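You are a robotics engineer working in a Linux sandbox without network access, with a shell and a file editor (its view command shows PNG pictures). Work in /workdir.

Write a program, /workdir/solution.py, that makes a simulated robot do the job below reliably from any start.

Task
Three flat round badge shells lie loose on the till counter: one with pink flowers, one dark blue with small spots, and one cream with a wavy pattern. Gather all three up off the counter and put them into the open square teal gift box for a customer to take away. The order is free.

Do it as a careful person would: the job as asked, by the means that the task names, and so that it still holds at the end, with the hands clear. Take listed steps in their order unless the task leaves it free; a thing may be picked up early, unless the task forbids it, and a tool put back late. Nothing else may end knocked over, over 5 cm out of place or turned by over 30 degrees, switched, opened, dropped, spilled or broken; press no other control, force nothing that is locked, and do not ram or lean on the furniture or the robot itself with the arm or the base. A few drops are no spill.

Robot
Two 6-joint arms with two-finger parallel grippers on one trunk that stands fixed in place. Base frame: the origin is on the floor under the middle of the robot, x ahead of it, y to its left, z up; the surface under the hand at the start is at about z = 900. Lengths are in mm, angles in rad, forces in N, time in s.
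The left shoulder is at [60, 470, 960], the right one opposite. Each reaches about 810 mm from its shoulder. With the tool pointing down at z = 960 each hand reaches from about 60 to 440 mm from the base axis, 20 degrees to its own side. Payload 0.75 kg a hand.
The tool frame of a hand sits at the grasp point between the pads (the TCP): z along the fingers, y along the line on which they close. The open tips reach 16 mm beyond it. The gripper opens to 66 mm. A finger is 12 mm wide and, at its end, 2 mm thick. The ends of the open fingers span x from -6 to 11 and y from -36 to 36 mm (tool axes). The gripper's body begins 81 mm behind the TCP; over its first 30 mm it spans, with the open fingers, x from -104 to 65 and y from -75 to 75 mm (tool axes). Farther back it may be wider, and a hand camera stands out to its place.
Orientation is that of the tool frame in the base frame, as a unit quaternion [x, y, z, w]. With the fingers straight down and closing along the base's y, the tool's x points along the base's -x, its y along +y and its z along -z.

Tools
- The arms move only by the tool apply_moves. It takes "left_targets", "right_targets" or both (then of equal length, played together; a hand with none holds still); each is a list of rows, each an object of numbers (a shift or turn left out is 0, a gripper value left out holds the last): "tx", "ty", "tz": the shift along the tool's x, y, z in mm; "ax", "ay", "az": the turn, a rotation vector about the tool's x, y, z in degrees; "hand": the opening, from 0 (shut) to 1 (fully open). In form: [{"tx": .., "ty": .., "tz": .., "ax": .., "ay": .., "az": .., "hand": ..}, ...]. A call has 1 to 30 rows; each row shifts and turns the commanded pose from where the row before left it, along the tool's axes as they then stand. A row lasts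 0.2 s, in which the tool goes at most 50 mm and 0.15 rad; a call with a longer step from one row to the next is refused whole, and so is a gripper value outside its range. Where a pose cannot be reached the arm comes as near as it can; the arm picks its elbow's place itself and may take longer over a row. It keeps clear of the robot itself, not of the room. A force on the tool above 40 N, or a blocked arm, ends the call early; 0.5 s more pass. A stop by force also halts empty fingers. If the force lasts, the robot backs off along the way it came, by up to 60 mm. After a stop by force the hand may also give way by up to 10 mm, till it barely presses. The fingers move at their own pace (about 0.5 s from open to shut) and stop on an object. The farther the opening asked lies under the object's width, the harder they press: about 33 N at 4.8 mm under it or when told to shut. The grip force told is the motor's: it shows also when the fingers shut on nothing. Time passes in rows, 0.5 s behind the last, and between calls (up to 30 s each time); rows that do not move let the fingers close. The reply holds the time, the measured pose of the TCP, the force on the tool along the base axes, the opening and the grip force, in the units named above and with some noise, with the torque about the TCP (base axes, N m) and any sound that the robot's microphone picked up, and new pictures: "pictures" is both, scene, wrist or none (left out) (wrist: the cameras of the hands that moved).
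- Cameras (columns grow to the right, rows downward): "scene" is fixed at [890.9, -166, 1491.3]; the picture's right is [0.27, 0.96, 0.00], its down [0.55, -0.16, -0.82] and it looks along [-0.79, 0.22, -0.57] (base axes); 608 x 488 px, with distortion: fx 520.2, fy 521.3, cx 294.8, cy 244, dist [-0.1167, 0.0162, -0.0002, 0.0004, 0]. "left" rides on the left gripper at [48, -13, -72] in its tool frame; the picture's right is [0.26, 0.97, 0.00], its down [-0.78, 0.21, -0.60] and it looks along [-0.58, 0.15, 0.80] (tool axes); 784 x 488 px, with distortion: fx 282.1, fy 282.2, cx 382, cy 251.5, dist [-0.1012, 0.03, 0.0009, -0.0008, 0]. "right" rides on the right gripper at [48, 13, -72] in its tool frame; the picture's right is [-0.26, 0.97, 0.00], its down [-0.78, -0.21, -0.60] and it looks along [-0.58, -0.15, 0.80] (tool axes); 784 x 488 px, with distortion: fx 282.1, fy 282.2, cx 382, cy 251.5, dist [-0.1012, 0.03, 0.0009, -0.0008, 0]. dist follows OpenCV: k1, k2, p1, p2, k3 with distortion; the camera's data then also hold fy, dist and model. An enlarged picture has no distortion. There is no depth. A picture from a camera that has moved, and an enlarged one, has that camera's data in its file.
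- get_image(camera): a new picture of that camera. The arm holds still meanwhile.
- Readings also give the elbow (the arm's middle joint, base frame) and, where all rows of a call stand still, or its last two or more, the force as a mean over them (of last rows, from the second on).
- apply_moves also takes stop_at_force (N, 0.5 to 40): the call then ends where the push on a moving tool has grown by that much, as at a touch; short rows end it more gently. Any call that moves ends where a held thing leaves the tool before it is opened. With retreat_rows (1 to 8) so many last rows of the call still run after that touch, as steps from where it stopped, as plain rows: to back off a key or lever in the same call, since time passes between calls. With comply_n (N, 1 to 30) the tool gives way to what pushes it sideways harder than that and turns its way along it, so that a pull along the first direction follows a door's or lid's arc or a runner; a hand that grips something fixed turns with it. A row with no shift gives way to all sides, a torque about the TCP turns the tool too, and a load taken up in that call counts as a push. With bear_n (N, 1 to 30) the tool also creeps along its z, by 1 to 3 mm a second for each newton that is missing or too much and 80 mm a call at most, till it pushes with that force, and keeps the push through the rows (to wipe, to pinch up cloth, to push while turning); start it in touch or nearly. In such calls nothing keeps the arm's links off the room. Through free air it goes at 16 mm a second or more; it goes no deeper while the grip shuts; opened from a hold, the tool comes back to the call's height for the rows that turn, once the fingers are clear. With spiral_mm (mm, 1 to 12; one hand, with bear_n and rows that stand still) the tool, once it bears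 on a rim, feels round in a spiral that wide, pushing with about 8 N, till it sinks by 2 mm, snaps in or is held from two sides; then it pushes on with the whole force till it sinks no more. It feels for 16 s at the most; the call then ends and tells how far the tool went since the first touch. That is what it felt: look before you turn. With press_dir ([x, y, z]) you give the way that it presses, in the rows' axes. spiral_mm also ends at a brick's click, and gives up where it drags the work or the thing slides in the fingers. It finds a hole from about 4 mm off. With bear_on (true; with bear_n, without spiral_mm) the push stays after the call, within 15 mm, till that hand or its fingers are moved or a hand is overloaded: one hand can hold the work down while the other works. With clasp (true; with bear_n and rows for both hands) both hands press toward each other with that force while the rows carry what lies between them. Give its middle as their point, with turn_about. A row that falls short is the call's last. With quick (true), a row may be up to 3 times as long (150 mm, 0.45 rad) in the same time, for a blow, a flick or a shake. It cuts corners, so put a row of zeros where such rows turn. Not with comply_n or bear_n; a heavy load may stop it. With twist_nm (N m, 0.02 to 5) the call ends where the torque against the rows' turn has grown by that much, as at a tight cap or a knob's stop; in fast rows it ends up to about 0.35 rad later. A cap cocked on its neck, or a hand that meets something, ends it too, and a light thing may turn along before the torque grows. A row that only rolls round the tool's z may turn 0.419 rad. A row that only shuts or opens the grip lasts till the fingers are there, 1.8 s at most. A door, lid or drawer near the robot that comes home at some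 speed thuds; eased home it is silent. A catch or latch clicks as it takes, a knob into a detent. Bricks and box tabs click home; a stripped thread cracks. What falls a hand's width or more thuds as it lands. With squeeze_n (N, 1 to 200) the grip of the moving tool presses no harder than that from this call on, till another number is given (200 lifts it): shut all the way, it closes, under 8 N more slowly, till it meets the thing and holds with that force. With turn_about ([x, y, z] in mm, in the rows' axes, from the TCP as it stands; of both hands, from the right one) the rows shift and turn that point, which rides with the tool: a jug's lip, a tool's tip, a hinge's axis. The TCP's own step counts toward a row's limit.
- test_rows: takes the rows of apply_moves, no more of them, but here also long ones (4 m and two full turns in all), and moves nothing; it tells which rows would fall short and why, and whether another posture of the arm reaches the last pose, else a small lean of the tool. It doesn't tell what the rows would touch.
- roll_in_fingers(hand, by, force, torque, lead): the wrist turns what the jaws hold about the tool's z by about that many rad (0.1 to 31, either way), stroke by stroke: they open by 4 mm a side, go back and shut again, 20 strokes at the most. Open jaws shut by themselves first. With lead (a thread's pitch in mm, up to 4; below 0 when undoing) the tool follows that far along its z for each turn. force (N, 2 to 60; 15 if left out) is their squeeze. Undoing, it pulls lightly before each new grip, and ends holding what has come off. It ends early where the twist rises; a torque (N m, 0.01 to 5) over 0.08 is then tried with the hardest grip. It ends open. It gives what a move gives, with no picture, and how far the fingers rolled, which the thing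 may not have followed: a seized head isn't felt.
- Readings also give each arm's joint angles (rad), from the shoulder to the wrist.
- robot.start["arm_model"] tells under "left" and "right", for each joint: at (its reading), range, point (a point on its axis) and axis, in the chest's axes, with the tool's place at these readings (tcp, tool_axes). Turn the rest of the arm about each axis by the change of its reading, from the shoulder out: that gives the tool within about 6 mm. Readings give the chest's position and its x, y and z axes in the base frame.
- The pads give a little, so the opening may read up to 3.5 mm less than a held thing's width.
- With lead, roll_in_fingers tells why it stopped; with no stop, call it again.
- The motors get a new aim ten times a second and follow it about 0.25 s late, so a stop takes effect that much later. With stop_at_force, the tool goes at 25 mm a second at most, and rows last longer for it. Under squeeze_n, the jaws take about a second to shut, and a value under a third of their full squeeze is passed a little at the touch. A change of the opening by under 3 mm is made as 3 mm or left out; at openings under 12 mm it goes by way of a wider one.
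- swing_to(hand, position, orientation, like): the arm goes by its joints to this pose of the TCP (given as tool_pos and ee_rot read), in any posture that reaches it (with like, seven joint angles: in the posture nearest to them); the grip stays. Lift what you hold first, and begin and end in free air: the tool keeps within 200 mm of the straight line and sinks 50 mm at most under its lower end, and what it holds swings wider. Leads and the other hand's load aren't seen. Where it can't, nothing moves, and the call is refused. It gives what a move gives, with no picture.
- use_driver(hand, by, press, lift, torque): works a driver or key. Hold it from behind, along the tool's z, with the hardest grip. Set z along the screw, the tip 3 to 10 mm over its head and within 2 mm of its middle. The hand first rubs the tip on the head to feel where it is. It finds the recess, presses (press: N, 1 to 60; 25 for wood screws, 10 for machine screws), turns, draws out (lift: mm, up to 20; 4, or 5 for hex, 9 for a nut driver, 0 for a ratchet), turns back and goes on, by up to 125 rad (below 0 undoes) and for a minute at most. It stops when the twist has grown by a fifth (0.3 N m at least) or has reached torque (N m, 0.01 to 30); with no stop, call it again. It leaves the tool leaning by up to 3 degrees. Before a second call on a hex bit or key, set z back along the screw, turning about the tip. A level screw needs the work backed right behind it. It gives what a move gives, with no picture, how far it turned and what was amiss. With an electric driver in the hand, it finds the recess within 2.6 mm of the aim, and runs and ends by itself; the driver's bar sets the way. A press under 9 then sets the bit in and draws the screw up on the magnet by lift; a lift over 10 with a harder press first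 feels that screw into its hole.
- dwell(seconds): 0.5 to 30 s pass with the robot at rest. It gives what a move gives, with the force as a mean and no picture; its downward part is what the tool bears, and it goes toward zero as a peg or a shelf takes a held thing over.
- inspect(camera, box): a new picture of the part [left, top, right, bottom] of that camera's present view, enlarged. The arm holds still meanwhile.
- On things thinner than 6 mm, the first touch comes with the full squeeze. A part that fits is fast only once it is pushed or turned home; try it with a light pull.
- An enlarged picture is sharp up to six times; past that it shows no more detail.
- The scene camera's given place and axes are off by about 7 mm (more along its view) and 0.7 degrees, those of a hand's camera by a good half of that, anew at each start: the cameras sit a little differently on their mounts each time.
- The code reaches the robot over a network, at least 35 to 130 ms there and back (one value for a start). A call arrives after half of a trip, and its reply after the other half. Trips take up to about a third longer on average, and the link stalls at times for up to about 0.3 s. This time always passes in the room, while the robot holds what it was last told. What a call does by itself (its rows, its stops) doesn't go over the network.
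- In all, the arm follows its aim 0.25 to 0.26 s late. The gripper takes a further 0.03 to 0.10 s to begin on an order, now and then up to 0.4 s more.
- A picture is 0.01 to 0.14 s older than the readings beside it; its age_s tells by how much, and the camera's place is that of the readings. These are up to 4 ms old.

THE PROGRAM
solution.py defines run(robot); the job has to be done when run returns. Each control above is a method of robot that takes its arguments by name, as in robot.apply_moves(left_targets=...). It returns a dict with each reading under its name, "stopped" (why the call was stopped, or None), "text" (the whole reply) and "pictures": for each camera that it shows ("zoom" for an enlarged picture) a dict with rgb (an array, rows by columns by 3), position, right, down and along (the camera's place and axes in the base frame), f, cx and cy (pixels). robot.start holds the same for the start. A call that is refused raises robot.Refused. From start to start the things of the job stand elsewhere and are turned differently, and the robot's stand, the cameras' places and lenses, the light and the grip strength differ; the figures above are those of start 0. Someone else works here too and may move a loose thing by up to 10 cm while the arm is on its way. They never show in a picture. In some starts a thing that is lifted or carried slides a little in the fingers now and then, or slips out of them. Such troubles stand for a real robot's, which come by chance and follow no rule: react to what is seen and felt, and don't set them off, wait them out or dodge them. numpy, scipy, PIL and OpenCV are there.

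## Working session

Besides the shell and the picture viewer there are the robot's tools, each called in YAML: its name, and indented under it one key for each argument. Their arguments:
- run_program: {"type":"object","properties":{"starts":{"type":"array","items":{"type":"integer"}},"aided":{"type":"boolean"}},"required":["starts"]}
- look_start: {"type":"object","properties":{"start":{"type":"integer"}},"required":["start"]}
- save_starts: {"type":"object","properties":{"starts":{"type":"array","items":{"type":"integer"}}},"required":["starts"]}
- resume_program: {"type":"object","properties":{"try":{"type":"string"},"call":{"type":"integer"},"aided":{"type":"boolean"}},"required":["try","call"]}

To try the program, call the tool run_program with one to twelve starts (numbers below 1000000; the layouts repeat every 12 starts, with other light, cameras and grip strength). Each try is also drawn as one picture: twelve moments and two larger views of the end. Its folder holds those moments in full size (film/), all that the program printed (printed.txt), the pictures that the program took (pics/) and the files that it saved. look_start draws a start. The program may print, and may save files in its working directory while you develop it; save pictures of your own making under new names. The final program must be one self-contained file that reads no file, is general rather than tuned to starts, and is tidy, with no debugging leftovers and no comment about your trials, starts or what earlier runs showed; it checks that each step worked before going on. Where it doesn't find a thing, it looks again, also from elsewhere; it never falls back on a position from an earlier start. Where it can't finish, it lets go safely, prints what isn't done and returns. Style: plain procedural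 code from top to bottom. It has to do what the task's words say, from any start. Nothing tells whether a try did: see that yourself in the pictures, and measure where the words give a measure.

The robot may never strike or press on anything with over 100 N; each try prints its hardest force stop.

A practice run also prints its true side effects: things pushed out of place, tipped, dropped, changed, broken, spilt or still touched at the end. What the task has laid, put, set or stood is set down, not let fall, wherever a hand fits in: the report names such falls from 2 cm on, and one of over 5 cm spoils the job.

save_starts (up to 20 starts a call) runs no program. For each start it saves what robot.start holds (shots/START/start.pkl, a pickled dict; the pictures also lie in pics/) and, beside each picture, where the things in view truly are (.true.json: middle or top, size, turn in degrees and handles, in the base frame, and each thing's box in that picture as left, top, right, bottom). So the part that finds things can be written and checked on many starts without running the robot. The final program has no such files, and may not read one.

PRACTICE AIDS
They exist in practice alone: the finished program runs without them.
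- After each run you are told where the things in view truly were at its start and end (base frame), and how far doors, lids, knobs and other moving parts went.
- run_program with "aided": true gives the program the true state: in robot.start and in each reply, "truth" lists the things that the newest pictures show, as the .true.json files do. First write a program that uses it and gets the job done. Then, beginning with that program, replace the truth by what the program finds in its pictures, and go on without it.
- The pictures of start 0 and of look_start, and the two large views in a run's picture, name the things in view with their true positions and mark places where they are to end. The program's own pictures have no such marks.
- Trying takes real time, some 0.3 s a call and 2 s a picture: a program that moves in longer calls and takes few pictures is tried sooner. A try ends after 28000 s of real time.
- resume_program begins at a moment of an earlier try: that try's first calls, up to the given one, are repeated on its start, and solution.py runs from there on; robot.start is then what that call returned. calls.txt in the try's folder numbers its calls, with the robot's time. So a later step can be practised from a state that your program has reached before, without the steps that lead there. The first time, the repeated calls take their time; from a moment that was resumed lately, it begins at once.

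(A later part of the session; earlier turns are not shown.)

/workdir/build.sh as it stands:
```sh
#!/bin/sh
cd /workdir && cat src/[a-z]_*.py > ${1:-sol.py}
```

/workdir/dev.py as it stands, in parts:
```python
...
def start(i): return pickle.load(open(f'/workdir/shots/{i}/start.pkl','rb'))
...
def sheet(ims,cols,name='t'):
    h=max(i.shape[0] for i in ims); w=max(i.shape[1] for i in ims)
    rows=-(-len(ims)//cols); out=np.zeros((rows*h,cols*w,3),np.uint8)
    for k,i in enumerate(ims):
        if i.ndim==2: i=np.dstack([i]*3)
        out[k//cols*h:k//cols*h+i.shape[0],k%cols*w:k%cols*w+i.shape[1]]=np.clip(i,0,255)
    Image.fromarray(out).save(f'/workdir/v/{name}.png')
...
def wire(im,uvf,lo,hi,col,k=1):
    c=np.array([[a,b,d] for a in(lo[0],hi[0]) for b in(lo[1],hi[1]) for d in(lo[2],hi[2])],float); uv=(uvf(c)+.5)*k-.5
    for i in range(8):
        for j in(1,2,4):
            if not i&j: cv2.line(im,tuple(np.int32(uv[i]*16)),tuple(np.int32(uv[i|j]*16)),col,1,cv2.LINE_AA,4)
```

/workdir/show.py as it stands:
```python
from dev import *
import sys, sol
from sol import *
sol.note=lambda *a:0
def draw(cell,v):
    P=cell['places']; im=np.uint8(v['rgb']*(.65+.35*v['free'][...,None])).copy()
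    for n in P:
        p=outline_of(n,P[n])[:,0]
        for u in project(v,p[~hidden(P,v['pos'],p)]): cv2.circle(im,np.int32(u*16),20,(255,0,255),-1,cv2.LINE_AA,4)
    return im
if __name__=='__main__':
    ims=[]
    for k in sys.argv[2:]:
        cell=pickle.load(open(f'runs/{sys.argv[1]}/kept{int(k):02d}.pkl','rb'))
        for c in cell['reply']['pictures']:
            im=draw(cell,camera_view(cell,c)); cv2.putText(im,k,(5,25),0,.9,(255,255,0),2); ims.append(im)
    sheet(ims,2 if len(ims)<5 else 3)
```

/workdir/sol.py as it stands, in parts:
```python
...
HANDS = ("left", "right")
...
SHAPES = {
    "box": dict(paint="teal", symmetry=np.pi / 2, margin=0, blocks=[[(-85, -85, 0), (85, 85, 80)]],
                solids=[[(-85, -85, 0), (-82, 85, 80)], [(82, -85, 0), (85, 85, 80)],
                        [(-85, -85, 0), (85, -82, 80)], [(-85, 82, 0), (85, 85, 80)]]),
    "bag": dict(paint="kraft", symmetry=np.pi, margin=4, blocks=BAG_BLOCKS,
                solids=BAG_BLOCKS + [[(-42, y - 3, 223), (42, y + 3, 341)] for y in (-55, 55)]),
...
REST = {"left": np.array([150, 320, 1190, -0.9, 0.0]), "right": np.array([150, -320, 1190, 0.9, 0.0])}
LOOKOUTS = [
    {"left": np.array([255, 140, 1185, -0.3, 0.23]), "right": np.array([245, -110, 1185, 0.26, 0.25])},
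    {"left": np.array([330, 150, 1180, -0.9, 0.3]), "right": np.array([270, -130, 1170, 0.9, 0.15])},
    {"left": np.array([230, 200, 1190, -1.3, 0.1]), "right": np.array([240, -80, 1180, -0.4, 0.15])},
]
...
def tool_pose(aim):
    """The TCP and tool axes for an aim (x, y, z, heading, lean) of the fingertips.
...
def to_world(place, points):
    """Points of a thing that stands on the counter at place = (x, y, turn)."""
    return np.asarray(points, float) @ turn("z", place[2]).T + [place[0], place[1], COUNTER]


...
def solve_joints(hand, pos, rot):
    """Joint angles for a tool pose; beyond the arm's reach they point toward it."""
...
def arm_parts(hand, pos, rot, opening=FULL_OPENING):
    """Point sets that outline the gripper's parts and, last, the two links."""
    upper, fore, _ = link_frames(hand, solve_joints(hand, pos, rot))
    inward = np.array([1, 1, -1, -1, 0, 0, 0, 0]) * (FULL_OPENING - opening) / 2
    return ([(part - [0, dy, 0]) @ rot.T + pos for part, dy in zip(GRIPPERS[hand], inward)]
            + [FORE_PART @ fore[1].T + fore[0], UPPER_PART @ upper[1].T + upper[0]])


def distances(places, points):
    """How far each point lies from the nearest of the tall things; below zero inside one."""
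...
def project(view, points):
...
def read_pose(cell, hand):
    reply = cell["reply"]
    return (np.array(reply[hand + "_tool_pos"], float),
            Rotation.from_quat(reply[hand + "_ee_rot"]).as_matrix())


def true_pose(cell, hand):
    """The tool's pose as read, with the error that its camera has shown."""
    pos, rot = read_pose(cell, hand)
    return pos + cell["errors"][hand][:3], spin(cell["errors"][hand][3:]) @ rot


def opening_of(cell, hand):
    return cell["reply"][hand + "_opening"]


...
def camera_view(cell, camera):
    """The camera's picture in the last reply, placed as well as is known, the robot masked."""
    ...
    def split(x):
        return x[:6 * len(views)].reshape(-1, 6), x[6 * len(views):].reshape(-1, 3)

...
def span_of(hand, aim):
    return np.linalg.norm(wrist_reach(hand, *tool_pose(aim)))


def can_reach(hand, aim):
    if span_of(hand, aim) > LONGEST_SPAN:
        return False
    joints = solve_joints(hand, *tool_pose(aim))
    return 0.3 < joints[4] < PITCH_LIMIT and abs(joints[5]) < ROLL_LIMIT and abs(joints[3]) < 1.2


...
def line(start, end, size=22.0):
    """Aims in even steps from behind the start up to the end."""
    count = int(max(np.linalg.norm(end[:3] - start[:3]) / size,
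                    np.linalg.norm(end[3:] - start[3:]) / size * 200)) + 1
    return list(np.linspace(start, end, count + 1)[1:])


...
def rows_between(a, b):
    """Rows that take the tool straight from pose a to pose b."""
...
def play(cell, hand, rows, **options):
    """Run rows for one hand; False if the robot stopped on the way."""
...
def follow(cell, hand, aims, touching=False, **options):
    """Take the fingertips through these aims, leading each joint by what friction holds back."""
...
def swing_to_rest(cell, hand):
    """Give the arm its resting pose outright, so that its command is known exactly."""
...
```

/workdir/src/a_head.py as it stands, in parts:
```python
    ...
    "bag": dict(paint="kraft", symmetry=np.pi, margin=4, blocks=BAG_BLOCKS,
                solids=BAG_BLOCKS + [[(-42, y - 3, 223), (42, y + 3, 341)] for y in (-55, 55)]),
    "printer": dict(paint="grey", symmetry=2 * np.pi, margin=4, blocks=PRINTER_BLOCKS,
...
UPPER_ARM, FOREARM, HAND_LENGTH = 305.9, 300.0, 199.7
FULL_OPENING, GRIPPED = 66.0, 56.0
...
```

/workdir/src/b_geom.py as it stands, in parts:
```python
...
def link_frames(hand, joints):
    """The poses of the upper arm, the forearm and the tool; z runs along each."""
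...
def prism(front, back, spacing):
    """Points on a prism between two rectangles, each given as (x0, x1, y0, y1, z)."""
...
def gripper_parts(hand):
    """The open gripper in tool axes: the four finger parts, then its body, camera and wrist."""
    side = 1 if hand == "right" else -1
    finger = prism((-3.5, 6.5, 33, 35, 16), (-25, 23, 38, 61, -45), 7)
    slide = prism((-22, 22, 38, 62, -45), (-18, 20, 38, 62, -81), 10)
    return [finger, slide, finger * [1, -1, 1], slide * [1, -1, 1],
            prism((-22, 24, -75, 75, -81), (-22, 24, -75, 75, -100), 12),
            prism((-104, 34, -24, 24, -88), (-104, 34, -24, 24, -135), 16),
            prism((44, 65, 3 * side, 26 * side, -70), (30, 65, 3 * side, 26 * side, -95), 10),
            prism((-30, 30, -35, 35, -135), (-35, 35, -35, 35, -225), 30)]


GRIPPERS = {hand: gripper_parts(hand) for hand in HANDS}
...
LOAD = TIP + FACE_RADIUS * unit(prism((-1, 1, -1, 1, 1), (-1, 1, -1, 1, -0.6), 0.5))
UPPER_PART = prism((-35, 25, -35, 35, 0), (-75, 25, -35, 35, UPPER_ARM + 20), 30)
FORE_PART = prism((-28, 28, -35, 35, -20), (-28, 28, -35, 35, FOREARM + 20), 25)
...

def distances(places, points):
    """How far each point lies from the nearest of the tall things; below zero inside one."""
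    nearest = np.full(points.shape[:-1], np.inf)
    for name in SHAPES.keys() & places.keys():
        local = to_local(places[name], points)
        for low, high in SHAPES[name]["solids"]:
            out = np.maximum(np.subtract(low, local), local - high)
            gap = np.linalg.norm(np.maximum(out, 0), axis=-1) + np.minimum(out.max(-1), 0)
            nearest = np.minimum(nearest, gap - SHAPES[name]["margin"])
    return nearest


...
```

View /workdir/v/t.png

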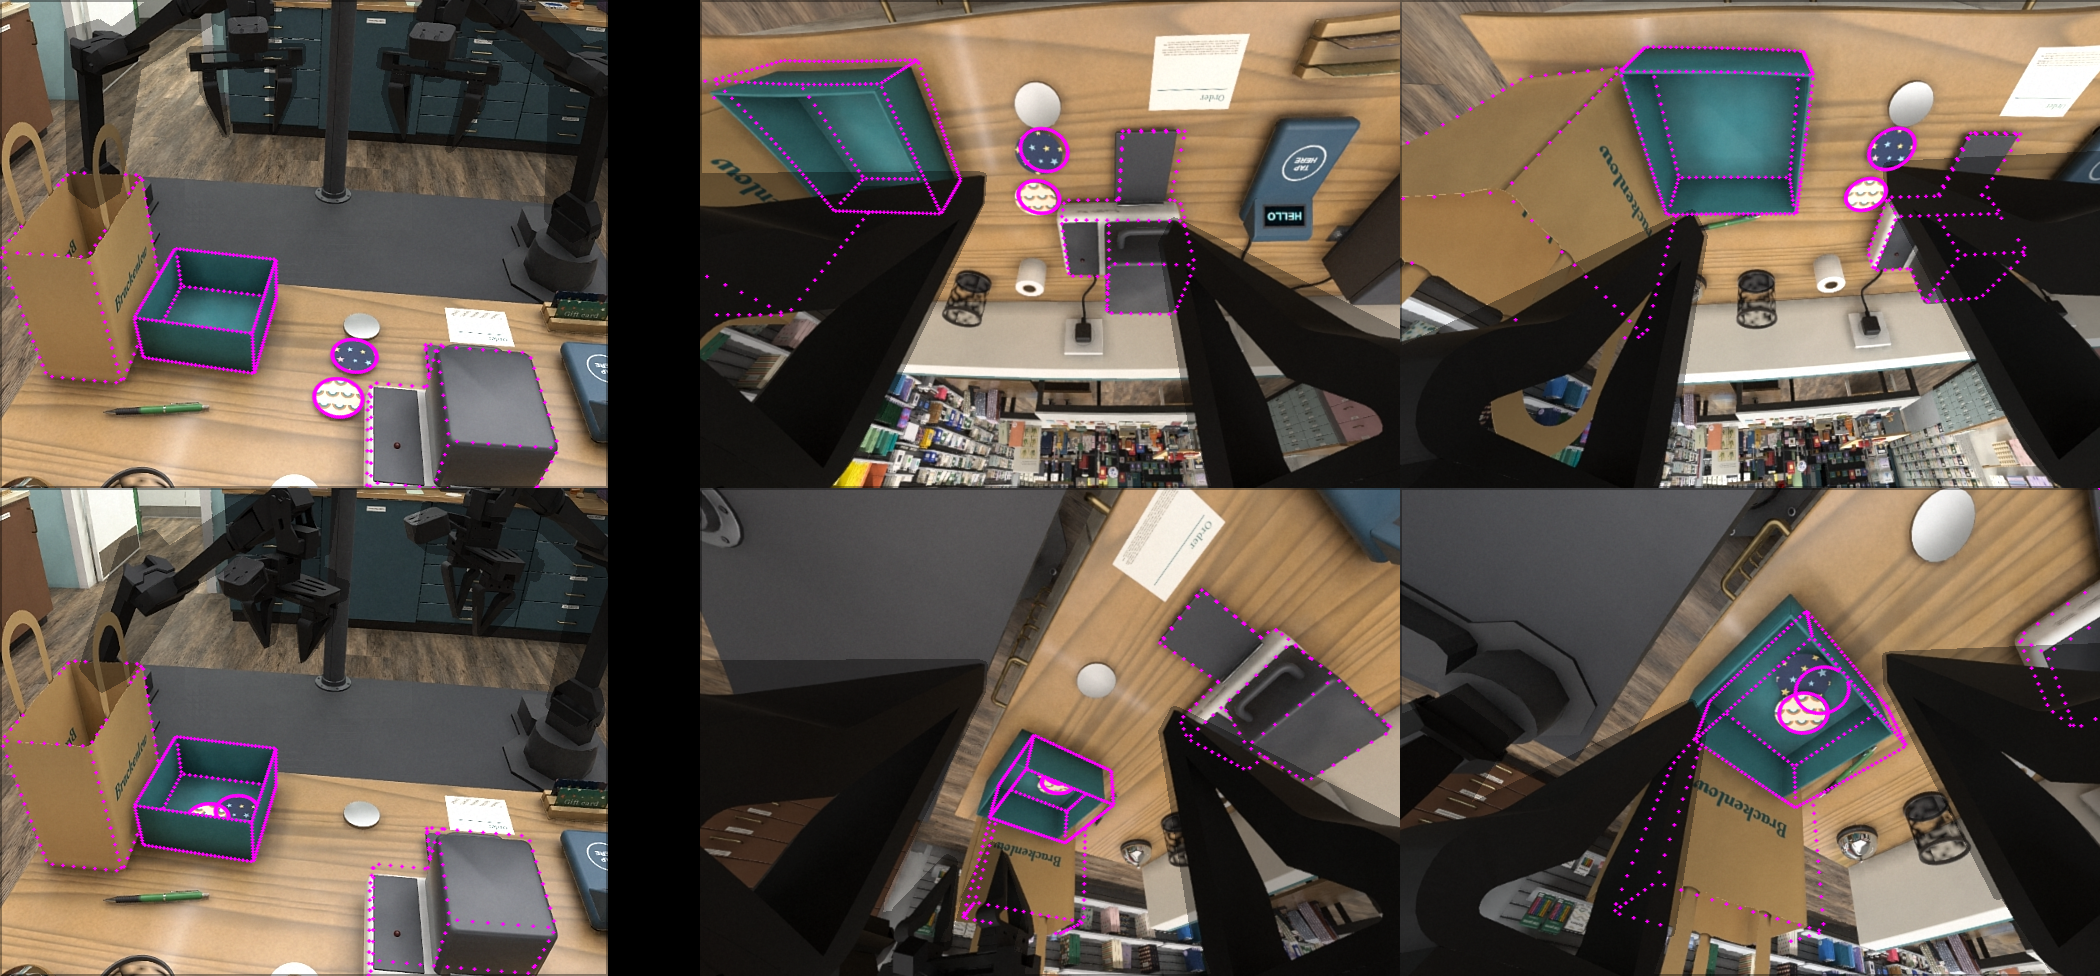

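```bash
cd /workdir && python - <<'EOF'
from dev import *
import sol
from sol import *
sol.note=print
for L in LOOKOUTS+[REST]:
    for h in HANDS: print(h,L[h],round(span_of(h,L[h])),solve_joints(h,*tool_pose(L[h])),can_reach(h,L[h]))
print([ (j['range']) for j in start(0)['arm_model']['right']['joints']] if 'joints' in start(0)['arm_model']['right'] else start(0)['arm_model']['right'].keys())
cell=pickle.load(open(f'runs/009_start25/kept38.pkl','rb')); print(cell['right']['aim'],cell['errors']['right'],cell['reply']['right_joint angles'],solve_joints('right',*cell['right']['command']), span_of('right',cell['right']['aim']))
for k in (39,40):
    cell=pickle.load(open(f'runs/009_start25/kept{k}.pkl','rb')); print(cell['right']['aim'],cell['errors']['right'],cell['reply']['right_joint angles'],solve_joints('right',*cell['right']['command']))
EOF
sed -n '280,287p;301,303p' runs/009_start25/notes.txt | cut -c1-200; grep -c . runs/009_start25/calls.txt; sed -n '72,80p' runs/009_start25/calls.txt
```

```text
left [ 255.    140.   1185.     -0.3     0.23] 558 [-1.13  0.28  0.8   0.18  1.9  -0.76] True
right [ 245.   -110.   1185.      0.26    0.25] 572 [ 1.2   0.37  0.67 -0.22  1.94  0.85] True
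left [ 330.   150.  1180.    -0.9    0.3] 556 [-0.86  0.29  0.82 -0.01  1.73  0.03] True
right [ 270.   -130.   1170.      0.9     0.15] 562 [ 1.03  0.34  0.77 -0.02  1.89  0.12] True
left [ 230.   200.  1190.    -1.3    0.1] 536 [-0.99  0.11  0.97 -0.03  1.96  0.3 ] True
right [ 240.    -80.   1180.     -0.4     0.15] 610 [ 1.21  0.72  0.11 -0.2   2.3   1.48] False
left [ 150.   320.  1190.    -0.9    0. ] 479 [-1.03 -0.27  1.32  0.    2.1  -0.13] True
right [ 150.  -320.  1190.     0.9    0. ] 479 [ 1.03 -0.27  1.32  0.    2.1   0.13] True
dict_keys(['at', 'range', 'point', 'axis', 'slides', 'tcp', 'tool_axes'])
[ 240.    -80.   1180.     -0.4     0.15] [  3.65 -14.12   1.34  -0.02   0.05  -0.02] [1.248, 0.48, 0.0, 0.422, -0.239, 2.176, 1.492] [ 1.25  0.72  0.11 -0.25  2.25  1.48] 610.3389962273615
[ 245.   -110.   1185.      0.26    0.25] [ -6.51 -13.     0.52   0.     0.01  -0.02] [1.25, 0.482, 0.0, 0.422, -0.241, 2.176, 1.492] [ 1.2   0.4   0.58 -0.22  1.95  0.82]
[ 270.   -130.   1170.      0.9     0.15] [ -6.1  -19.55  -0.39  -0.     0.    -0.01] [1.094, 0.223, 0.0, 1.011, 0.021, 1.838, 0.845] [ 1.02  0.44  0.65 -0.    1.95  0.1 ]
thing box [[368.0, -165.0, -0.03, 3.85], [461.0, -171.0, -0.06, 1.58], [257.0, -165.0, 0.11, 1.37], [362.0, 6.0, 0.0, 1.31]]
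refit box [ 368.87 -162.41   -0.04] 0.5 308 [0.64 0.39 0.54]
align right [ 2.3 -2.2  0.3  0.2 -0.2  1.4] | box 0.75 [237 144 196] [-3.4 -2.1 -0.4]; prin 0.79 [ 90  95 126] [-2.7  3.6  1.3]; dark 0.53 [55  3 90] [ 4.1 -0.4  7.2]; crea 0.85 [38  3 90] [-4.  -0.3 
refit bag [ 398.67 -326.36    0.05] 0.63 76 [0.55 0.18 0.15]
SURVEY True 97 {'printer': [549.39, 173.78, 6.29], 'box': [362.13, -164.75, 1.53], 'bag': [398.67, -326.36, 0.05], 'dark blue': [365.05, -130.11, 915.46], 'cream': [381.71, -167.9, 908.82]}
JOB None
  at right [ 240.  -80. 1180.  -23.    9.] off [ 0.4 -2.7 -5.6 -0.1  0.3] lag [ -1. -58. 131.  12. -82.  15.] [0 0 1 1 0 0] F [ 1. -4. -2.] t 192.8
  at left [ 230.  200. 1190.  -74.    6.] off [ 2.6 -1.9 -3.6 -0.1 -0.6] lag [ 7. 43. -8. -2. -4.  1.] [1 1 0 0 0 0] F [ 10. -14.  13.] t 194.7
SURVEY True 125 {'printer': [559.36, 181.64, 6.29], 'box': [360.47, -157.74, 1.53], 'bag': [396.88, -318.94, 0.04], 'dark blue': [362.24, -122.92, 914.2], 'cream': [380.75, -162.41, 909.52]}
JOB None
  at right [ 245. -110. 1185.   15.   14.] off [-14.3  29.4 -12.  -37.8  -3.6] lag [  51.  278. -354.  -20.  229.  674.] [1 1 0 0 1 1] F [-2. -8. -9.] t 198.7
84
72 185.1 s apply_moves
73 192.8 s apply_moves
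74 194.7 s apply_moves
75 195.5 s apply_moves
76 198.7 s apply_moves
77 201.5 s apply_moves
78 202.2 s apply_moves
79 208.1 s apply_moves
80 210.3 s apply_moves
```

```bash
cd /workdir && cat > solution.py <<'EOF'
import sys; sys.path.insert(0,'/workdir')
import sol
from sol import *
def run(robot):
    cell = dict(robot=robot, reply=robot.start, places={}, errors={camera: np.zeros(6) for camera in ("scene",) + HANDS})
    for hand in HANDS:
        cell[hand] = dict(mount=np.zeros(3), mount_fit=0.0, failed=[], holds=None, aim=REST[hand])
        play(cell, hand, rows_between(read_pose(cell, hand), tool_pose(REST[hand])))
        swing_to_rest(cell, hand)
    def say(): print(cell['reply']['stopped'], '|', [l for l in cell['reply']['text'].split('\n') if not l.startswith(('left','right','chest','time'))], cell['reply']['right_joint angles'])
    for L in (LOOKOUTS[1], LOOKOUTS[2], LOOKOUTS[0], LOOKOUTS[1]):
        follow(cell,'right',line(cell['right']['aim'],L['right'])); say()
    pos,rot=read_pose(cell,'right')
    cell['reply']=robot.swing_to(hand='right',position=pos.tolist(),orientation=cell['reply']['right_ee_rot'],like=cell['reply']['right_joint angles']); say()
    print(read_pose(cell,'right')[0]-pos, robot.start['arm_model']['right']['range'])
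    print(open('notes.txt').read())
EOF
grep -h '  at ' runs/009_*/notes.txt | python -c "
import sys,re,numpy as np
O=[];L=[]
for l in sys.stdin:
    g=re.findall(r'\[([^]]*)\]',l); a,o,lag=[np.array(x.split(),float) for x in g[:3]]
    O.append(np.r_[a,o,lag])
O=np.array(O); np.set_printoptions(suppress=True,linewidth=200,precision=1)
for lo,hi in((880,907),(907,920),(920,940),(940,980),(980,1100),(1100,1300)):
    s=O[(O[:,2]>=lo)&(O[:,2]<hi)]; print(lo,len(s),'rms',np.sqrt((s[:,5:10]**2).mean(0)),'max',abs(s[:,5:10]).max(0))
print(O[(abs(O[:,10:]).max(1)>62)|((abs(O[:,5:7]).max(1)>6)&(O[:,2]<1100))])
"
```

```text
880 67 rms [1.  1.  3.2 0.3 0.3] max [3.3 3.3 7.  0.7 0.8]
907 74 rms [1.1 1.  4.3 0.2 0.4] max [ 3.3  3.6 16.7  0.6  1.3]
920 94 rms [1.1 1.1 2.8 0.2 0.3] max [ 4.8  3.6 12.2  0.6  1.1]
940 98 rms [1.2 1.2 3.1 0.2 0.4] max [4.  4.  9.1 0.6 1.7]
980 243 rms [1.5 1.4 5.1 0.2 0.6] max [ 4.8  4.7 17.1  0.8  1.7]
1100 127 rms [3.3 4.4 5.2 4.7 1.1] max [27.6 29.4 46.8 37.8  6.8]
[[ 240.   -80.  1180.   -23.     9.     0.4   -2.7   -5.6   -0.1    0.3   -1.   -58.   131.    12.   -82.    15. ]
 [ 245.  -110.  1185.    15.    14.   -14.3   29.4  -12.   -37.8   -3.6   51.   278.  -354.   -20.   229.   674. ]
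 [ 270.  -130.  1170.    52.     9.   -27.6   17.8  -46.8  -37.7   -6.8   73.   -23.   168.    24.  -110.   749. ]]
```

run_program:
  starts: [25]
  aided: true

```text
start 25: the program ran to its end; ended at 17 s after 9 calls; force stops 0; side effects: none; picture: runs/010_start25/film.png
truly, at the start (base frame, mm): badge blank middle [315.0, 184.0, 904.0], turned 0.0 degrees; open gift box middle [348.0, -162.0, 940.0], turned 87.0 degrees; badge blank middle [390.0, 60.0, 903.0], turned -90.0 degrees; badge blank middle [470.0, 40.0, 903.0], turned -90.0 degrees; paper carrier bag middle [382.0, -323.0, 1016.0]; order card middle [300.0, 260.0, 900.0], turned -90.0 degrees; receipt printer lid middle [545.0, 205.0, 1004.0], turned to -0.0 degrees (shut 0.0, open 95.0); pen middle [520.0, -200.0, 905.0], turned -78.0 degrees; receipt printer middle [493.0, 170.0, 939.0], turned -90.0 degrees; gift card middle [264.0, 420.0, 930.0], turned -90.0 degrees; gift card middle [287.0, 420.0, 930.0], turned -90.0 degrees; gift card holder middle [275.0, 420.0, 911.0], turned -90.0 degrees; card terminal middle [430.0, 420.0, 935.0], turned -90.0 degrees; till roll middle [650.0, 0.0, 928.0], turned -90.0 degrees
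truly, at the end (base frame, mm): badge blank middle [315.0, 184.0, 904.0], turned 0.0 degrees; open gift box middle [348.0, -162.0, 940.0], turned 87.0 degrees; badge blank middle [390.0, 60.0, 903.0], turned -90.0 degrees; badge blank middle [470.0, 40.0, 903.0], turned -90.0 degrees; paper carrier bag middle [382.0, -323.0, 1016.0]; gift card middle [264.0, 420.0, 930.0], turned -90.0 degrees; gift card middle [287.0, 420.0, 930.0], turned -90.0 degrees; gift card holder middle [275.0, 420.0, 911.0], turned -90.0 degrees; order card middle [300.0, 260.0, 900.0], turned -90.0 degrees; pen middle [520.0, -200.0, 905.0], turned -78.0 degrees; card terminal middle [430.0, 420.0, 935.0], turned -90.0 degrees
truly, parts that move: receipt printer lid turns from 0 (shut) to 95 (open) degrees: -0 at the start, -0 to -0 on the way, -0 at the end
None | [] [1.019, 0.145, 0.0, 0.96, -0.023, 1.876, 0.113]
None | [] [1.194, 0.421, 0.0, 0.503, -0.18, 2.176, 1.325]
None | [] [1.155, 0.147, 0.0, 0.913, -0.166, 1.887, 0.661]
None | [] [1.012, 0.176, 0.0, 0.939, -0.009, 1.908, -0.052]
None | [] [1.012, 0.182, 0.0, 0.937, -0.009, 1.909, -0.052]
[ 0.4  0.6 -1.2] [[-3.05433, 3.05433], [-1.81514, 1.22173], [0.0, 0.0], [0.03491, 3.10669], [-3.05433, 3.05433], [-1.8326, 2.19911], [-3.05433, 3.05433]]
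  at right [ 270. -130. 1170.   52.    9.] off [ 5.   1.2  0.5 -0.2  0.8] lag [-4.  3. 16.  2. -2. -0.] [1 0 1 1 1 1] F [-10. -15. -18.] t 8.9
  at right [ 240.  -80. 1180.  -23.    9.] off [ 4.  -7.7 -2.9  9.4  0.1] lag [ -19. -108.  214.   24. -131. -155.] [0 0 1 1 0 0] F [ -8. -23. -23.] t 11.6
  at right [ 245. -110. 1185.   15.   14.] off [ 8.3 -3.7  0.6  9.6 -0.1] lag [ -48.    7.   39.   46.  -50. -185.] [1 1 0 0 1 1] F [ 8. 20. 17.] t 14.0
  at right [ 270. -130. 1170.   52.    9.] off [ 6.1  2.5 -7.7  9.2 -1.8] lag [ -33.   22.  -13.   23.   -5. -187.] [1 0 0 0 0 1] F [-11. -15. -18.] t 16.3
```

```bash
cd /workdir && ./build.sh solution.py && cmp solution.py v/solution_009.py && echo same
for d in 26 33; do grep -n -E '^(JOB|SPOT|MISS|LOWER|LAID|tight|NO |GRIP)' runs/009_start$d/notes.txt | cut -c1-110 | tail -22; done
```

```text
same
174:LOWER [-0.79 -0.62 24.15] 56.2 room 23.73
178:LOWER [ 0.77  0.18 -1.07] 56.2 room 12.56
181:LAID [ 355.94 -163.97  908.8 ] [array([ 354.98346372, -164.86509237,  915.43577871]), array([ 349.00225841
187:JOB ('cream', 'right', array([475.07458941,  -4.27829506, 901.71010072,   0.31923765,   0.34906585]), True
194:MISS 50 [-1.83  2.45 45.44] roll -0.5 room 8.61
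198:MISS 26 [ 3.26 -1.85 28.62] roll 0.52 room 8.72
202:MISS 13 [ 0.41 -0.97 14.44] roll -0.06 room 8.63
206:MISS -3 [-0.19  0.07 -0.28] roll -0.07 room 8.58
207:GRIP 56.2
209:SPOT True [ 316.5  -149.42  910.44    8.87    5.  ]
213:LOWER [ -2.3   -3.3  136.47] 56.2 room 39.12
217:LOWER [-4.14  2.4  94.48] 56.2 room 29.59
221:LOWER [-2.69  0.9  65.97] 56.2 room 30.08
225:LOWER [-1.73  1.97 27.78] 55.9 room 23.39
229:LOWER [ 3.97 -4.88 16.27] 55.9 room 16.06
231:SPOT True [ 321.05 -148.71  910.      8.94    0.  ]
235:LOWER [  5.8   -0.07 118.42] 55.9 room 30.02
239:LOWER [-0.36  0.29 87.99] 55.9 room 30.92
243:LOWER [ 0.43  0.76 59.75] 55.9 room 33.23
247:LOWER [ 0.13 -1.15 23.55] 55.9 room 23.08
251:LOWER [ 3.36 -2.13  7.88] 55.9 room 17.51
254:LAID [ 321.02 -146.21  918.09] [array([ 313.97548615, -148.20966234,  915.        ]), array([ 356.06183482
364:SPOT False [276.    61.   900.87 -62.17  10.  ]
368:LOWER [ -2.29   2.5  127.08] 55.2 room 106.33
372:LOWER [ 3.52  5.54 95.64] 55.2 room 82.29
376:LOWER [-0.61 -1.02 58.68] 55.2 room 73.48
380:LOWER [-0.41 -1.48 27.82] 55.2 room 59.62
384:LOWER [ 3.86  3.26 -0.49] 54.8 room 43.74
387:LAID [275.14  56.28 897.91] [array([281.16824528,  54.38055922, 905.86824089])]
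393:JOB ('cream', 'right', array([281.16824528,  54.38055922, 900.86824089,   1.17166428,   0.17453293]), True
401:MISS 50 [-0.36  0.16 49.99] roll -0.25 room 14.65
405:MISS 26 [-0.37 -0.54 24.26] roll -0.31 room 14.64
409:MISS 13 [-0.04  0.54 14.15] roll -0.23 room 14.82
413:MISS -3 [-0.48  0.06 -0.33] roll 0.24 room 14.88
414:GRIP 56.0
416:SPOT True [ 343.2  -118.18  910.     99.23    0.  ]
420:LOWER [ -2.27   0.1  126.95] 56.0 room 49.97
424:LOWER [-0.47 -0.44 92.53] 56.0 room 51.64
428:LOWER [ 0.85  0.33 59.66] 56.0 room 39.1
432:LOWER [-0.16 -1.68 25.62] 56.0 room 24.1
436:LOWER [-0.16  0.47  3.71] 56.0 room 18.86
439:LAID [ 342.9  -119.37  914.01] [array([ 346.03589106, -120.43531215,  915.        ]), array([ 307.63888194
443:JOB ('dark blue', 'right', array([ 261.93674733, -113.15941302,  900.        ,    1.31762582,    0.       
446:NO DISC
```

```bash
cd /workdir && sed -n '209,253p' runs/009_start26/notes.txt | grep -E 'at |kept' | cut -c1-170; sed -n '330,364p' runs/009_start33/notes.txt | grep -E 'at |kept|MISS|JOB|GRIP' | cut -c1-170
```

```text
  at right [ 306. -151. 1035.    9.    5.] off [ 0.2 -1.3  6.1  0.1  0.2] lag [ 3. 38. -4. -0.  8. -5.] [1 1 0 0 0 0] F [11. 15.  6.] t 144.3
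kept 33
  at right [ 310. -152. 1002.    9.    5.] off [-1.  -0.9 -1.4 -0.1 -0.3] lag [ 2.  1.  3.  7.  4. -3.] [1 0 0 1 1 0] F [1. 3. 5.] t 146.6
kept 34
  at right [ 313. -151.  970.    9.    5.] off [0.  0.5 1.7 0.1 0. ] lag [ 1. -3.  0. 10.  3. -8.] [1 0 0 1 1 0] F [0. 1. 6.] t 148.9
kept 35
  at right [ 317. -151.  935.    9.    5.] off [ 0.4 -0.9  0.7  0.   0.1] lag [ 1. -3.  0.  4.  7. -5.] [1 0 0 1 1 0] F [1. 2. 7.] t 151.1
kept 36
  at right [ 320. -151.  908.    9.    5.] off [ 1.7  3.6 16.7  0.1  1.3] lag [  4. -34. -13.   5.  19. -10.] [1 0 0 1 1 0] F [-5. -2. 28.] t 153.4
kept 37
  at right [ 311. -152. 1005.    9.    5.] off [1.2 2.2 3.9 0.5 0.6] lag [-1. 35. 14. -2.  2. -2.] [0 1 1 0 0 1] F [ 2.  1. -9.] t 156.7
  at right [ 321. -149. 1035.    9.    0.] off [-0.4  1.7 -0.7  0.   0.3] lag [ 6. -2. 17. -4. -4.  4.] [1 0 1 0 0 1] F [ -9. -11.  -6.] t 158.0
kept 38
  at right [ 319. -149. 1002.   10.    0.] off [ 0.1  0.3 -2.3 -0.1 -0.3] lag [-3.  2.  2. -0.  4.  3.] [0 0 0 0 1 1] F [2. 2. 5.] t 160.3
kept 39
  at right [ 318. -149.  970.   10.    0.] off [ 0.8 -0.4  0.9 -0.1  0.3] lag [-3. -1.  1.  1.  4. -4.] [0 0 0 1 1 0] F [2. 2. 6.] t 162.4
kept 40
  at right [ 319. -150.  935.   10.    0.] off [-0.8  0.7  0.4  0.  -0.2] lag [-4.  2. -3.  5. 10. -5.] [0 0 0 1 1 0] F [2. 1. 6.] t 164.4
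kept 41
  at right [ 319. -150.  908.   10.    0.] off [ 0.9  0.7  8.4 -0.3  0.7] lag [  4. -18.  -4.  -2.  11.  -3.] [1 0 0 0 1 0] F [ 2.  6. 20.] t 166.5
kept 42
  at right [ 319. -150. 1005.   10.    0.] off [-1.3  0.2  1.   0.   0.1] lag [ 0. 32. 19. -2. -3.  6.] [0 1 1 0 0 1] F [ 0.  1. -8.] t 171.4
kept 43
kept 58
  at right [ 309. -109. 1005.   10.    0.] off [ 0.5 -0.9  0.9  0.2 -0.1] lag [-4. 42. 15.  2. -5. -7.] [0 1 1 1 0 0] F [ -1.  -1. -10.] t 249.7
kept 59
JOB ('cream', 'left', array([474.39904834,  35.49778334, 901.29409523,  -1.72537299,   0.26179939]), False)
  at right [ 150. -320. 1190.   52.    0.] off [-2.7 -5.4  6.2  0.1  1.8] lag [-8. 16.  9. -1. -4. -2.] [0 1 1 0 0 1] F [ 4.  4. -1.] t 256.8
  at left [ 462.   76. 1003.  -99.   15.] off [-0.7 -0.4 -3.8 -0.  -0.3] lag [ -3.  -8.  46.   4. -21.  -1.] [0 0 1 1 0 0] F [-18.  16.  -8.] t 261.8
kept 60
  at left [476.  47. 950. -99.  15.] off [ 3.8  1.5 -1.4 -0.2  0.1] lag [ 3. -0. 30. -2. -3.  9.] [1 0 1 0 1 1] F [-22.  19.  -6.] t 264.7
kept 61
MISS 50 [-1.23 -3.9  50.09] roll -0.11 room 10.16
  at left [474.  41. 926. -99.  15.] off [ -3.   -0.2 -12.2  -0.1  -0.8] lag [-3. 12. 19.  1. -7. -3.] [1 0 0 0 1 0] F [10. -8.  4.] t 266.8
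kept 62
MISS 26 [-3.05  3.12 15.82] roll -1.33 room 9.79
  at left [473.  39. 914. -99.  15.] off [-0.7  0.  -8.7 -0.2 -0.5] lag [-3. 46.  4.  3.  3. -3.] [1 1 0 1 1 0] F [ 18. -17.   1.] t 268.8
kept 63
MISS 13 [-1.38  0.91  3.47] roll -0.47 room 9.54
  at left [472.  35. 898. -99.  15.] off [ 2.4  1.5  2.9 -0.   0.3] lag [ 2.  3. 11. -2. -4.  4.] [1 0 0 0 1 0] F [ 18. -15.  14.] t 270.6
kept 64
MISS -3 [-1.23 -2.25  0.94] roll 0.12 room 9.5
GRIP 55.6
  at left [ 462.   75. 1005.  -99.   15.] off [-1.2  3.1 -0.  -0.4 -0.4] lag [ 0. 38. 32.  3. -4.  3.] [0 1 1 1 0 0] F [-1.  1. -8.] t 275.6
```

```bash
cd /workdir && python show.py 009_start26 36 37 && python - <<'EOF'
from PIL import Image
im=Image.open('/workdir/v/t.png'); im.resize((im.width*4//5,im.height*4//5)).save('/workdir/v/t.png')
EOF
```

```text
(no output)
```

View /workdir/v/t.png

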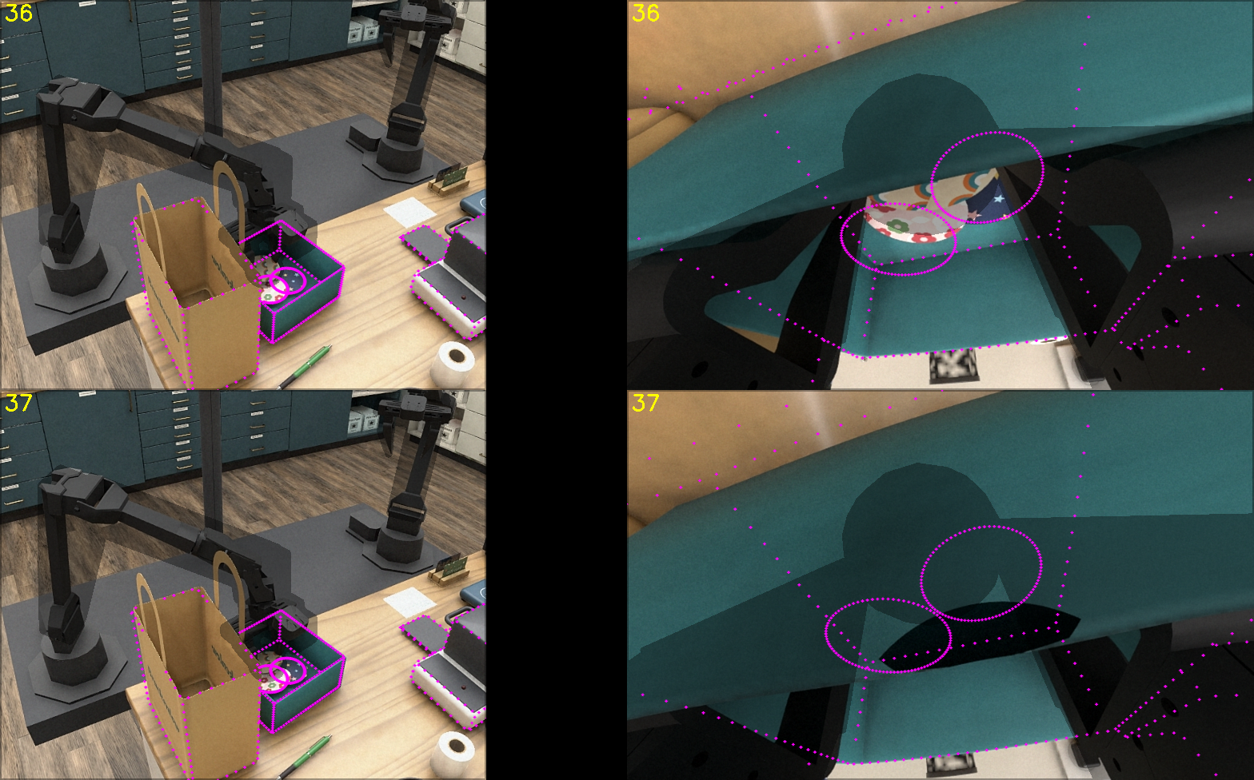

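```bash
cd /workdir && cat > t20.py <<'EOF'
from dev import *
import sol,glob,sys
from sol import *
names=['fing','slide','fing','slide','rail','body','cam','wrist','fore','upper']
for d in sorted(glob.glob('runs/%s_*'%sys.argv[1])):
    best={}
    for f in sorted(glob.glob(d+'/kept*.pkl')):
        cell=pickle.load(open(f,'rb')); P=cell['places']
        for h in HANDS:
            parts=arm_parts(h,*true_pose(cell,h),opening_of(cell,h))
            for t in SHAPES:
                if t not in P: continue
                for n,p in zip(names,parts):
                    r=distances({t:P[t]},p).min()
                    if r<best.get((n,t),(99,))[0]: best[n,t]=(r,h[0]+f[-6:-4])
    print(d[-7:],'; '.join('%s-%s %.0f %s'%(k[0],k[1][:3],*v) for k,v in sorted(best.items(),key=lambda kv:kv[1][0]) if v[0]<(14 if k[1]=='box' else 25)))
EOF
python t20.py 009
```

```text
start24 fing-pri 4 l29; slide-pri 5 l29; cam-pri 10 l36; cam-box 11 l40; rail-box 13 l23
start25 cam-box 11 r33; rail-box 12 r18; fore-bag 16 r23; upper-bag 18 r29; fing-pri 18 l06; body-pri 22 l06
start26 body-box 9 r32; rail-box 9 r32; upper-bag 10 r32; fore-bag 11 r32; fing-box 13 r29; slide-box 14 r31
start27 fore-bag 19 r11; body-bag 24 r33; fing-pri 24 r28
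start28 rail-box 14 r31; fore-bag 15 r47; fing-pri 20 r42; upper-bag 21 r42
start29 rail-box 10 r54; fore-bag 10 r11; rail-bag 10 r60; slide-box 10 r59; fing-box 11 r58; fing-pri 13 r54; cam-box 13 r06; slide-pri 21 r54; slide-bag 23 r60; fing-bag 24 r60
start30 rail-box 11 r34; cam-box 12 r24; body-box 13 r35; fore-bag 15 r35; rail-bag 17 r41
start31 fore-bag 10 r26; fing-pri 19 r21; upper-bag 19 r21
start32 cam-box 11 r30; fore-bag 12 r11; fing-pri 14 r32; upper-bag 21 r32; rail-bag 25 r38
start33 fing-pri 8 l64; cam-pri 9 l61; slide-pri 9 l64; rail-box 12 r53; slide-box 12 r52; fing-box 13 r52; fore-bag 22 r80
start34 fing-pri 10 l32; cam-box 11 l30; fing-box 11 l25; slide-box 12 l25
start35 fore-bag 13 r15; cam-bag 18 r26
```

```bash
cd /workdir && cat > t21.py <<'EOF'
from dev import *
import sol,sys
from sol import *
sol.note=lambda *a:0
ims=[]
for a in sys.argv[1:]:
    d,k,h=a.split(':'); h={'r':'right','l':'left'}[h]
    cell=pickle.load(open(f'runs/{d}/kept{k}.pkl','rb')); v=camera_view(cell,'scene'); P=cell['places']
    im=cv2.resize(np.uint8(255*(v['rgb']/255)**.6),None,fx=2,fy=2,interpolation=cv2.INTER_CUBIC)
    parts=arm_parts(h,*true_pose(cell,h),opening_of(cell,h))
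    for p in parts: cv2.polylines(im,[cv2.convexHull(np.int32(project(v,p)*2+.5))],True,(0,255,0),1)
    for lo,hi in SHAPES['bag']['solids']: wire(im,lambda c:project(v,to_world(P['bag'],c)),lo,hi,(255,0,255),2)
    c=np.int32(project(v,np.vstack(parts[-3:]).mean(0)*.5+true_pose(cell,h)[0]*.5)*2); x=np.clip(c[0]-350,0,1216-700); y=np.clip(c[1]-300,0,976-600)
    ims.append(im[y:y+600,x:x+700])
sheet(ims,2)
EOF
python t21.py 009_start26:32:r 009_start29:11:r 009_start31:26:r 009_start32:11:r
```

```text
(no output)
```

View /workdir/v/t.png

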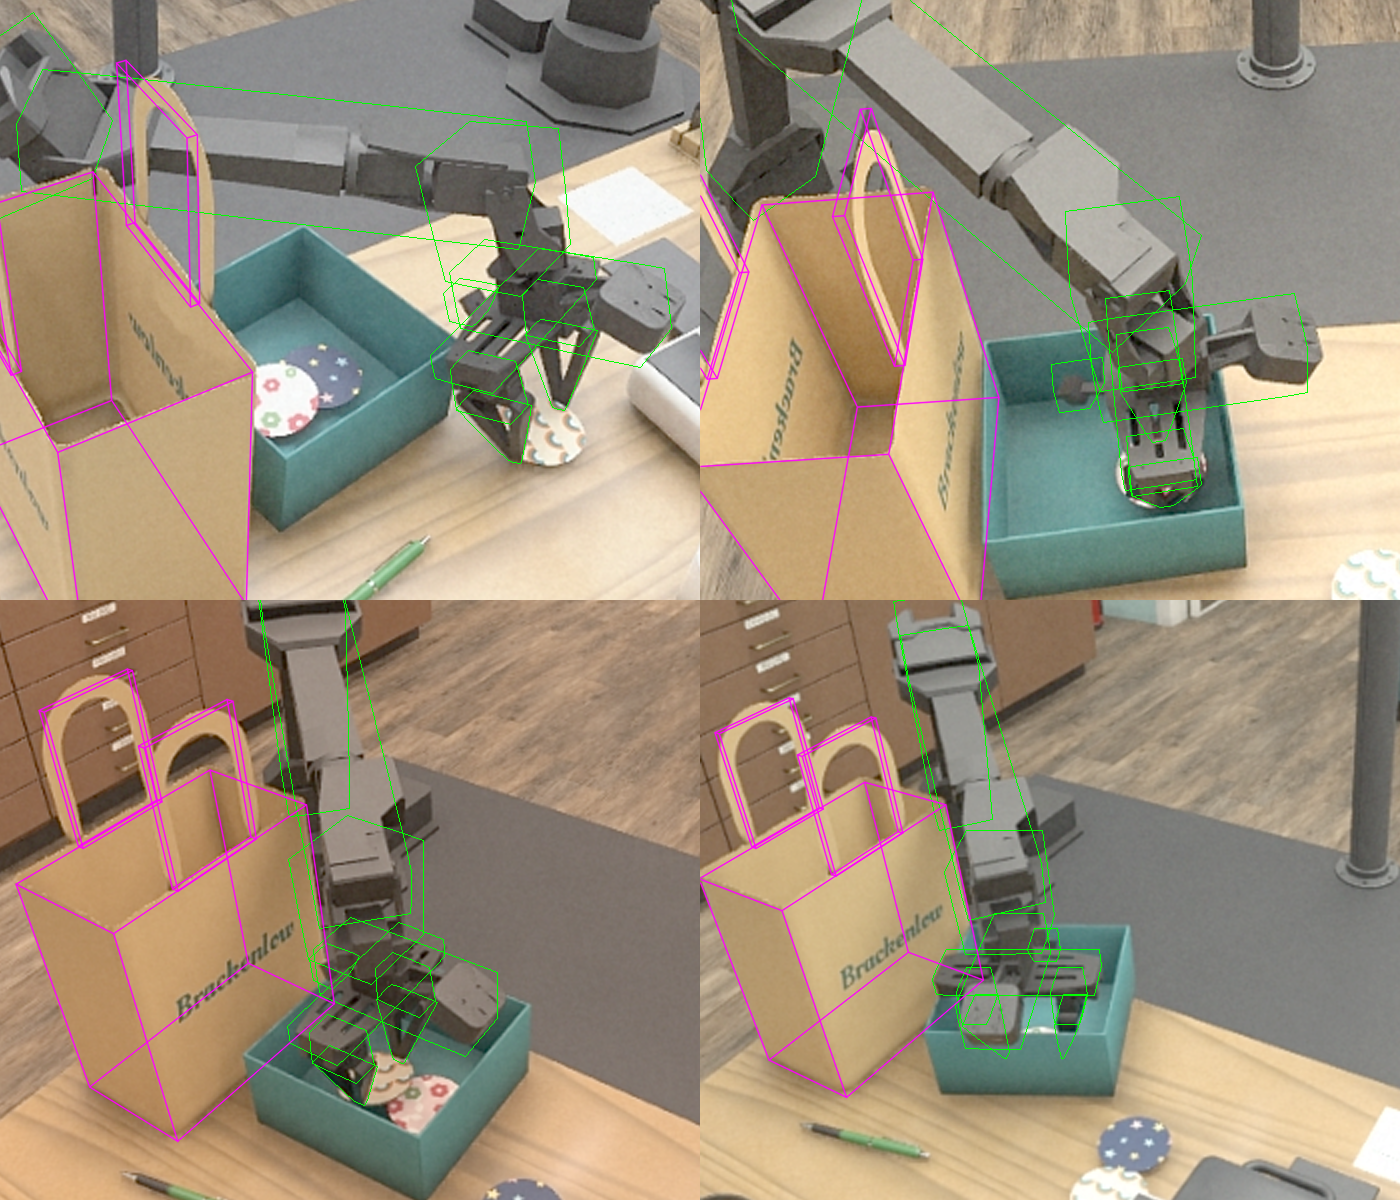

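```bash
cd /workdir && python - <<'EOF'
p='src/b_geom.py'; s=open(p).read()
a=s.index('UPPER_PART ='); b=s.index('def distances')
s=s[:a]+'''UPPER_PART = prism((-35, 25, -35, 35, 0), (-80, 15, -35, 35, UPPER_ARM), 30)
FORE_PARTS = [prism((-32, 32, -52, 52, -30), (-28, 28, -52, 52, 60), 20),
              prism((-22, 22, -24, 24, 60), (-22, 22, -24, 24, 190), 20),
              prism((-48, 28, -34, 34, 190), (-30, 28, -34, 34, FOREARM + 22), 20)]


def arm_parts(hand, pos, rot, opening=FULL_OPENING):
    """Point sets that outline the gripper's parts and the two links."""
    upper, fore, _ = link_frames(hand, solve_joints(hand, pos, rot))
    inward = np.array([1, 1, -1, -1, 0, 0, 0, 0]) * (FULL_OPENING - opening) / 2
    return ([(part - [0, dy, 0]) @ rot.T + pos for part, dy in zip(GRIPPERS[hand], inward)]
            + [part @ fore[1].T + fore[0] for part in FORE_PARTS] + [UPPER_PART @ upper[1].T + upper[0]])


'''+s[b:]
s=s.replace("prism((-104, 34, -24, 24, -88), (-104, 34, -24, 24, -135), 16)","prism((-104, 34, -24, 24, -88), (-114, 34, -24, 24, -135), 16)")
open(p,'w').write(s)
p='src/a_head.py'; s=open(p).read()
s=s.replace("[(-42, y - 3, 223), (42, y + 3, 341)]","[(-50, y - 3, 223), (50, y + 3, 341)]"); open(p,'w').write(s)
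EOF
./build.sh; sed -i "s/'fore','upper'/'elbow','bar','fore','upper'/" t20.py; python t20.py 009 | tr ';' '\n' | grep -E 'start|bag' | tr '\n' ';' | sed 's/start/\nstart/g' | cut -c1-160; sed -i 's/np.vstack(parts\[-3:\]).mean(0)\*.5+true_pose(cell,h)\[0\]\*.5/parts[-3].mean(0)/' t21.py; python t21.py 009_start26:32:r 009_start30:35:r 009_start31:21:r 009_start25:29:r
```

```text
start24 fing-pri 4 l29;
start25 elbow-bag 0 r29; fore-bag 19 r34;
start26 elbow-bag -5 r30; fore-bag 15 r26; bar-bag 21 r26; upper-bag 23 r32;
start27 fore-bag 21 r11; body-bag 24 r33;
start28 elbow-bag 3 r42; fore-bag 13 r47;
start29 elbow-bag 9 r54; rail-bag 10 r60; fore-bag 11 r48; bar-bag 18 r11; slide-bag 23 r60; fing-bag 24 r60;
start30 elbow-bag -3 r35; rail-bag 17 r41; fore-bag 18 r29; bar-bag 24 r35;
start31 elbow-bag -0 r21; fore-bag 11 r26; bar-bag 19 r26;
start32 elbow-bag 5 r32; fore-bag 15 r37; bar-bag 21 r11; rail-bag 25 r38;
start33 fing-pri 8 l64;
start34 fing-pri 10 l32;
start35 elbow-bag 4 r31; fore-bag 15 r15; cam-bag 18 r26;
```

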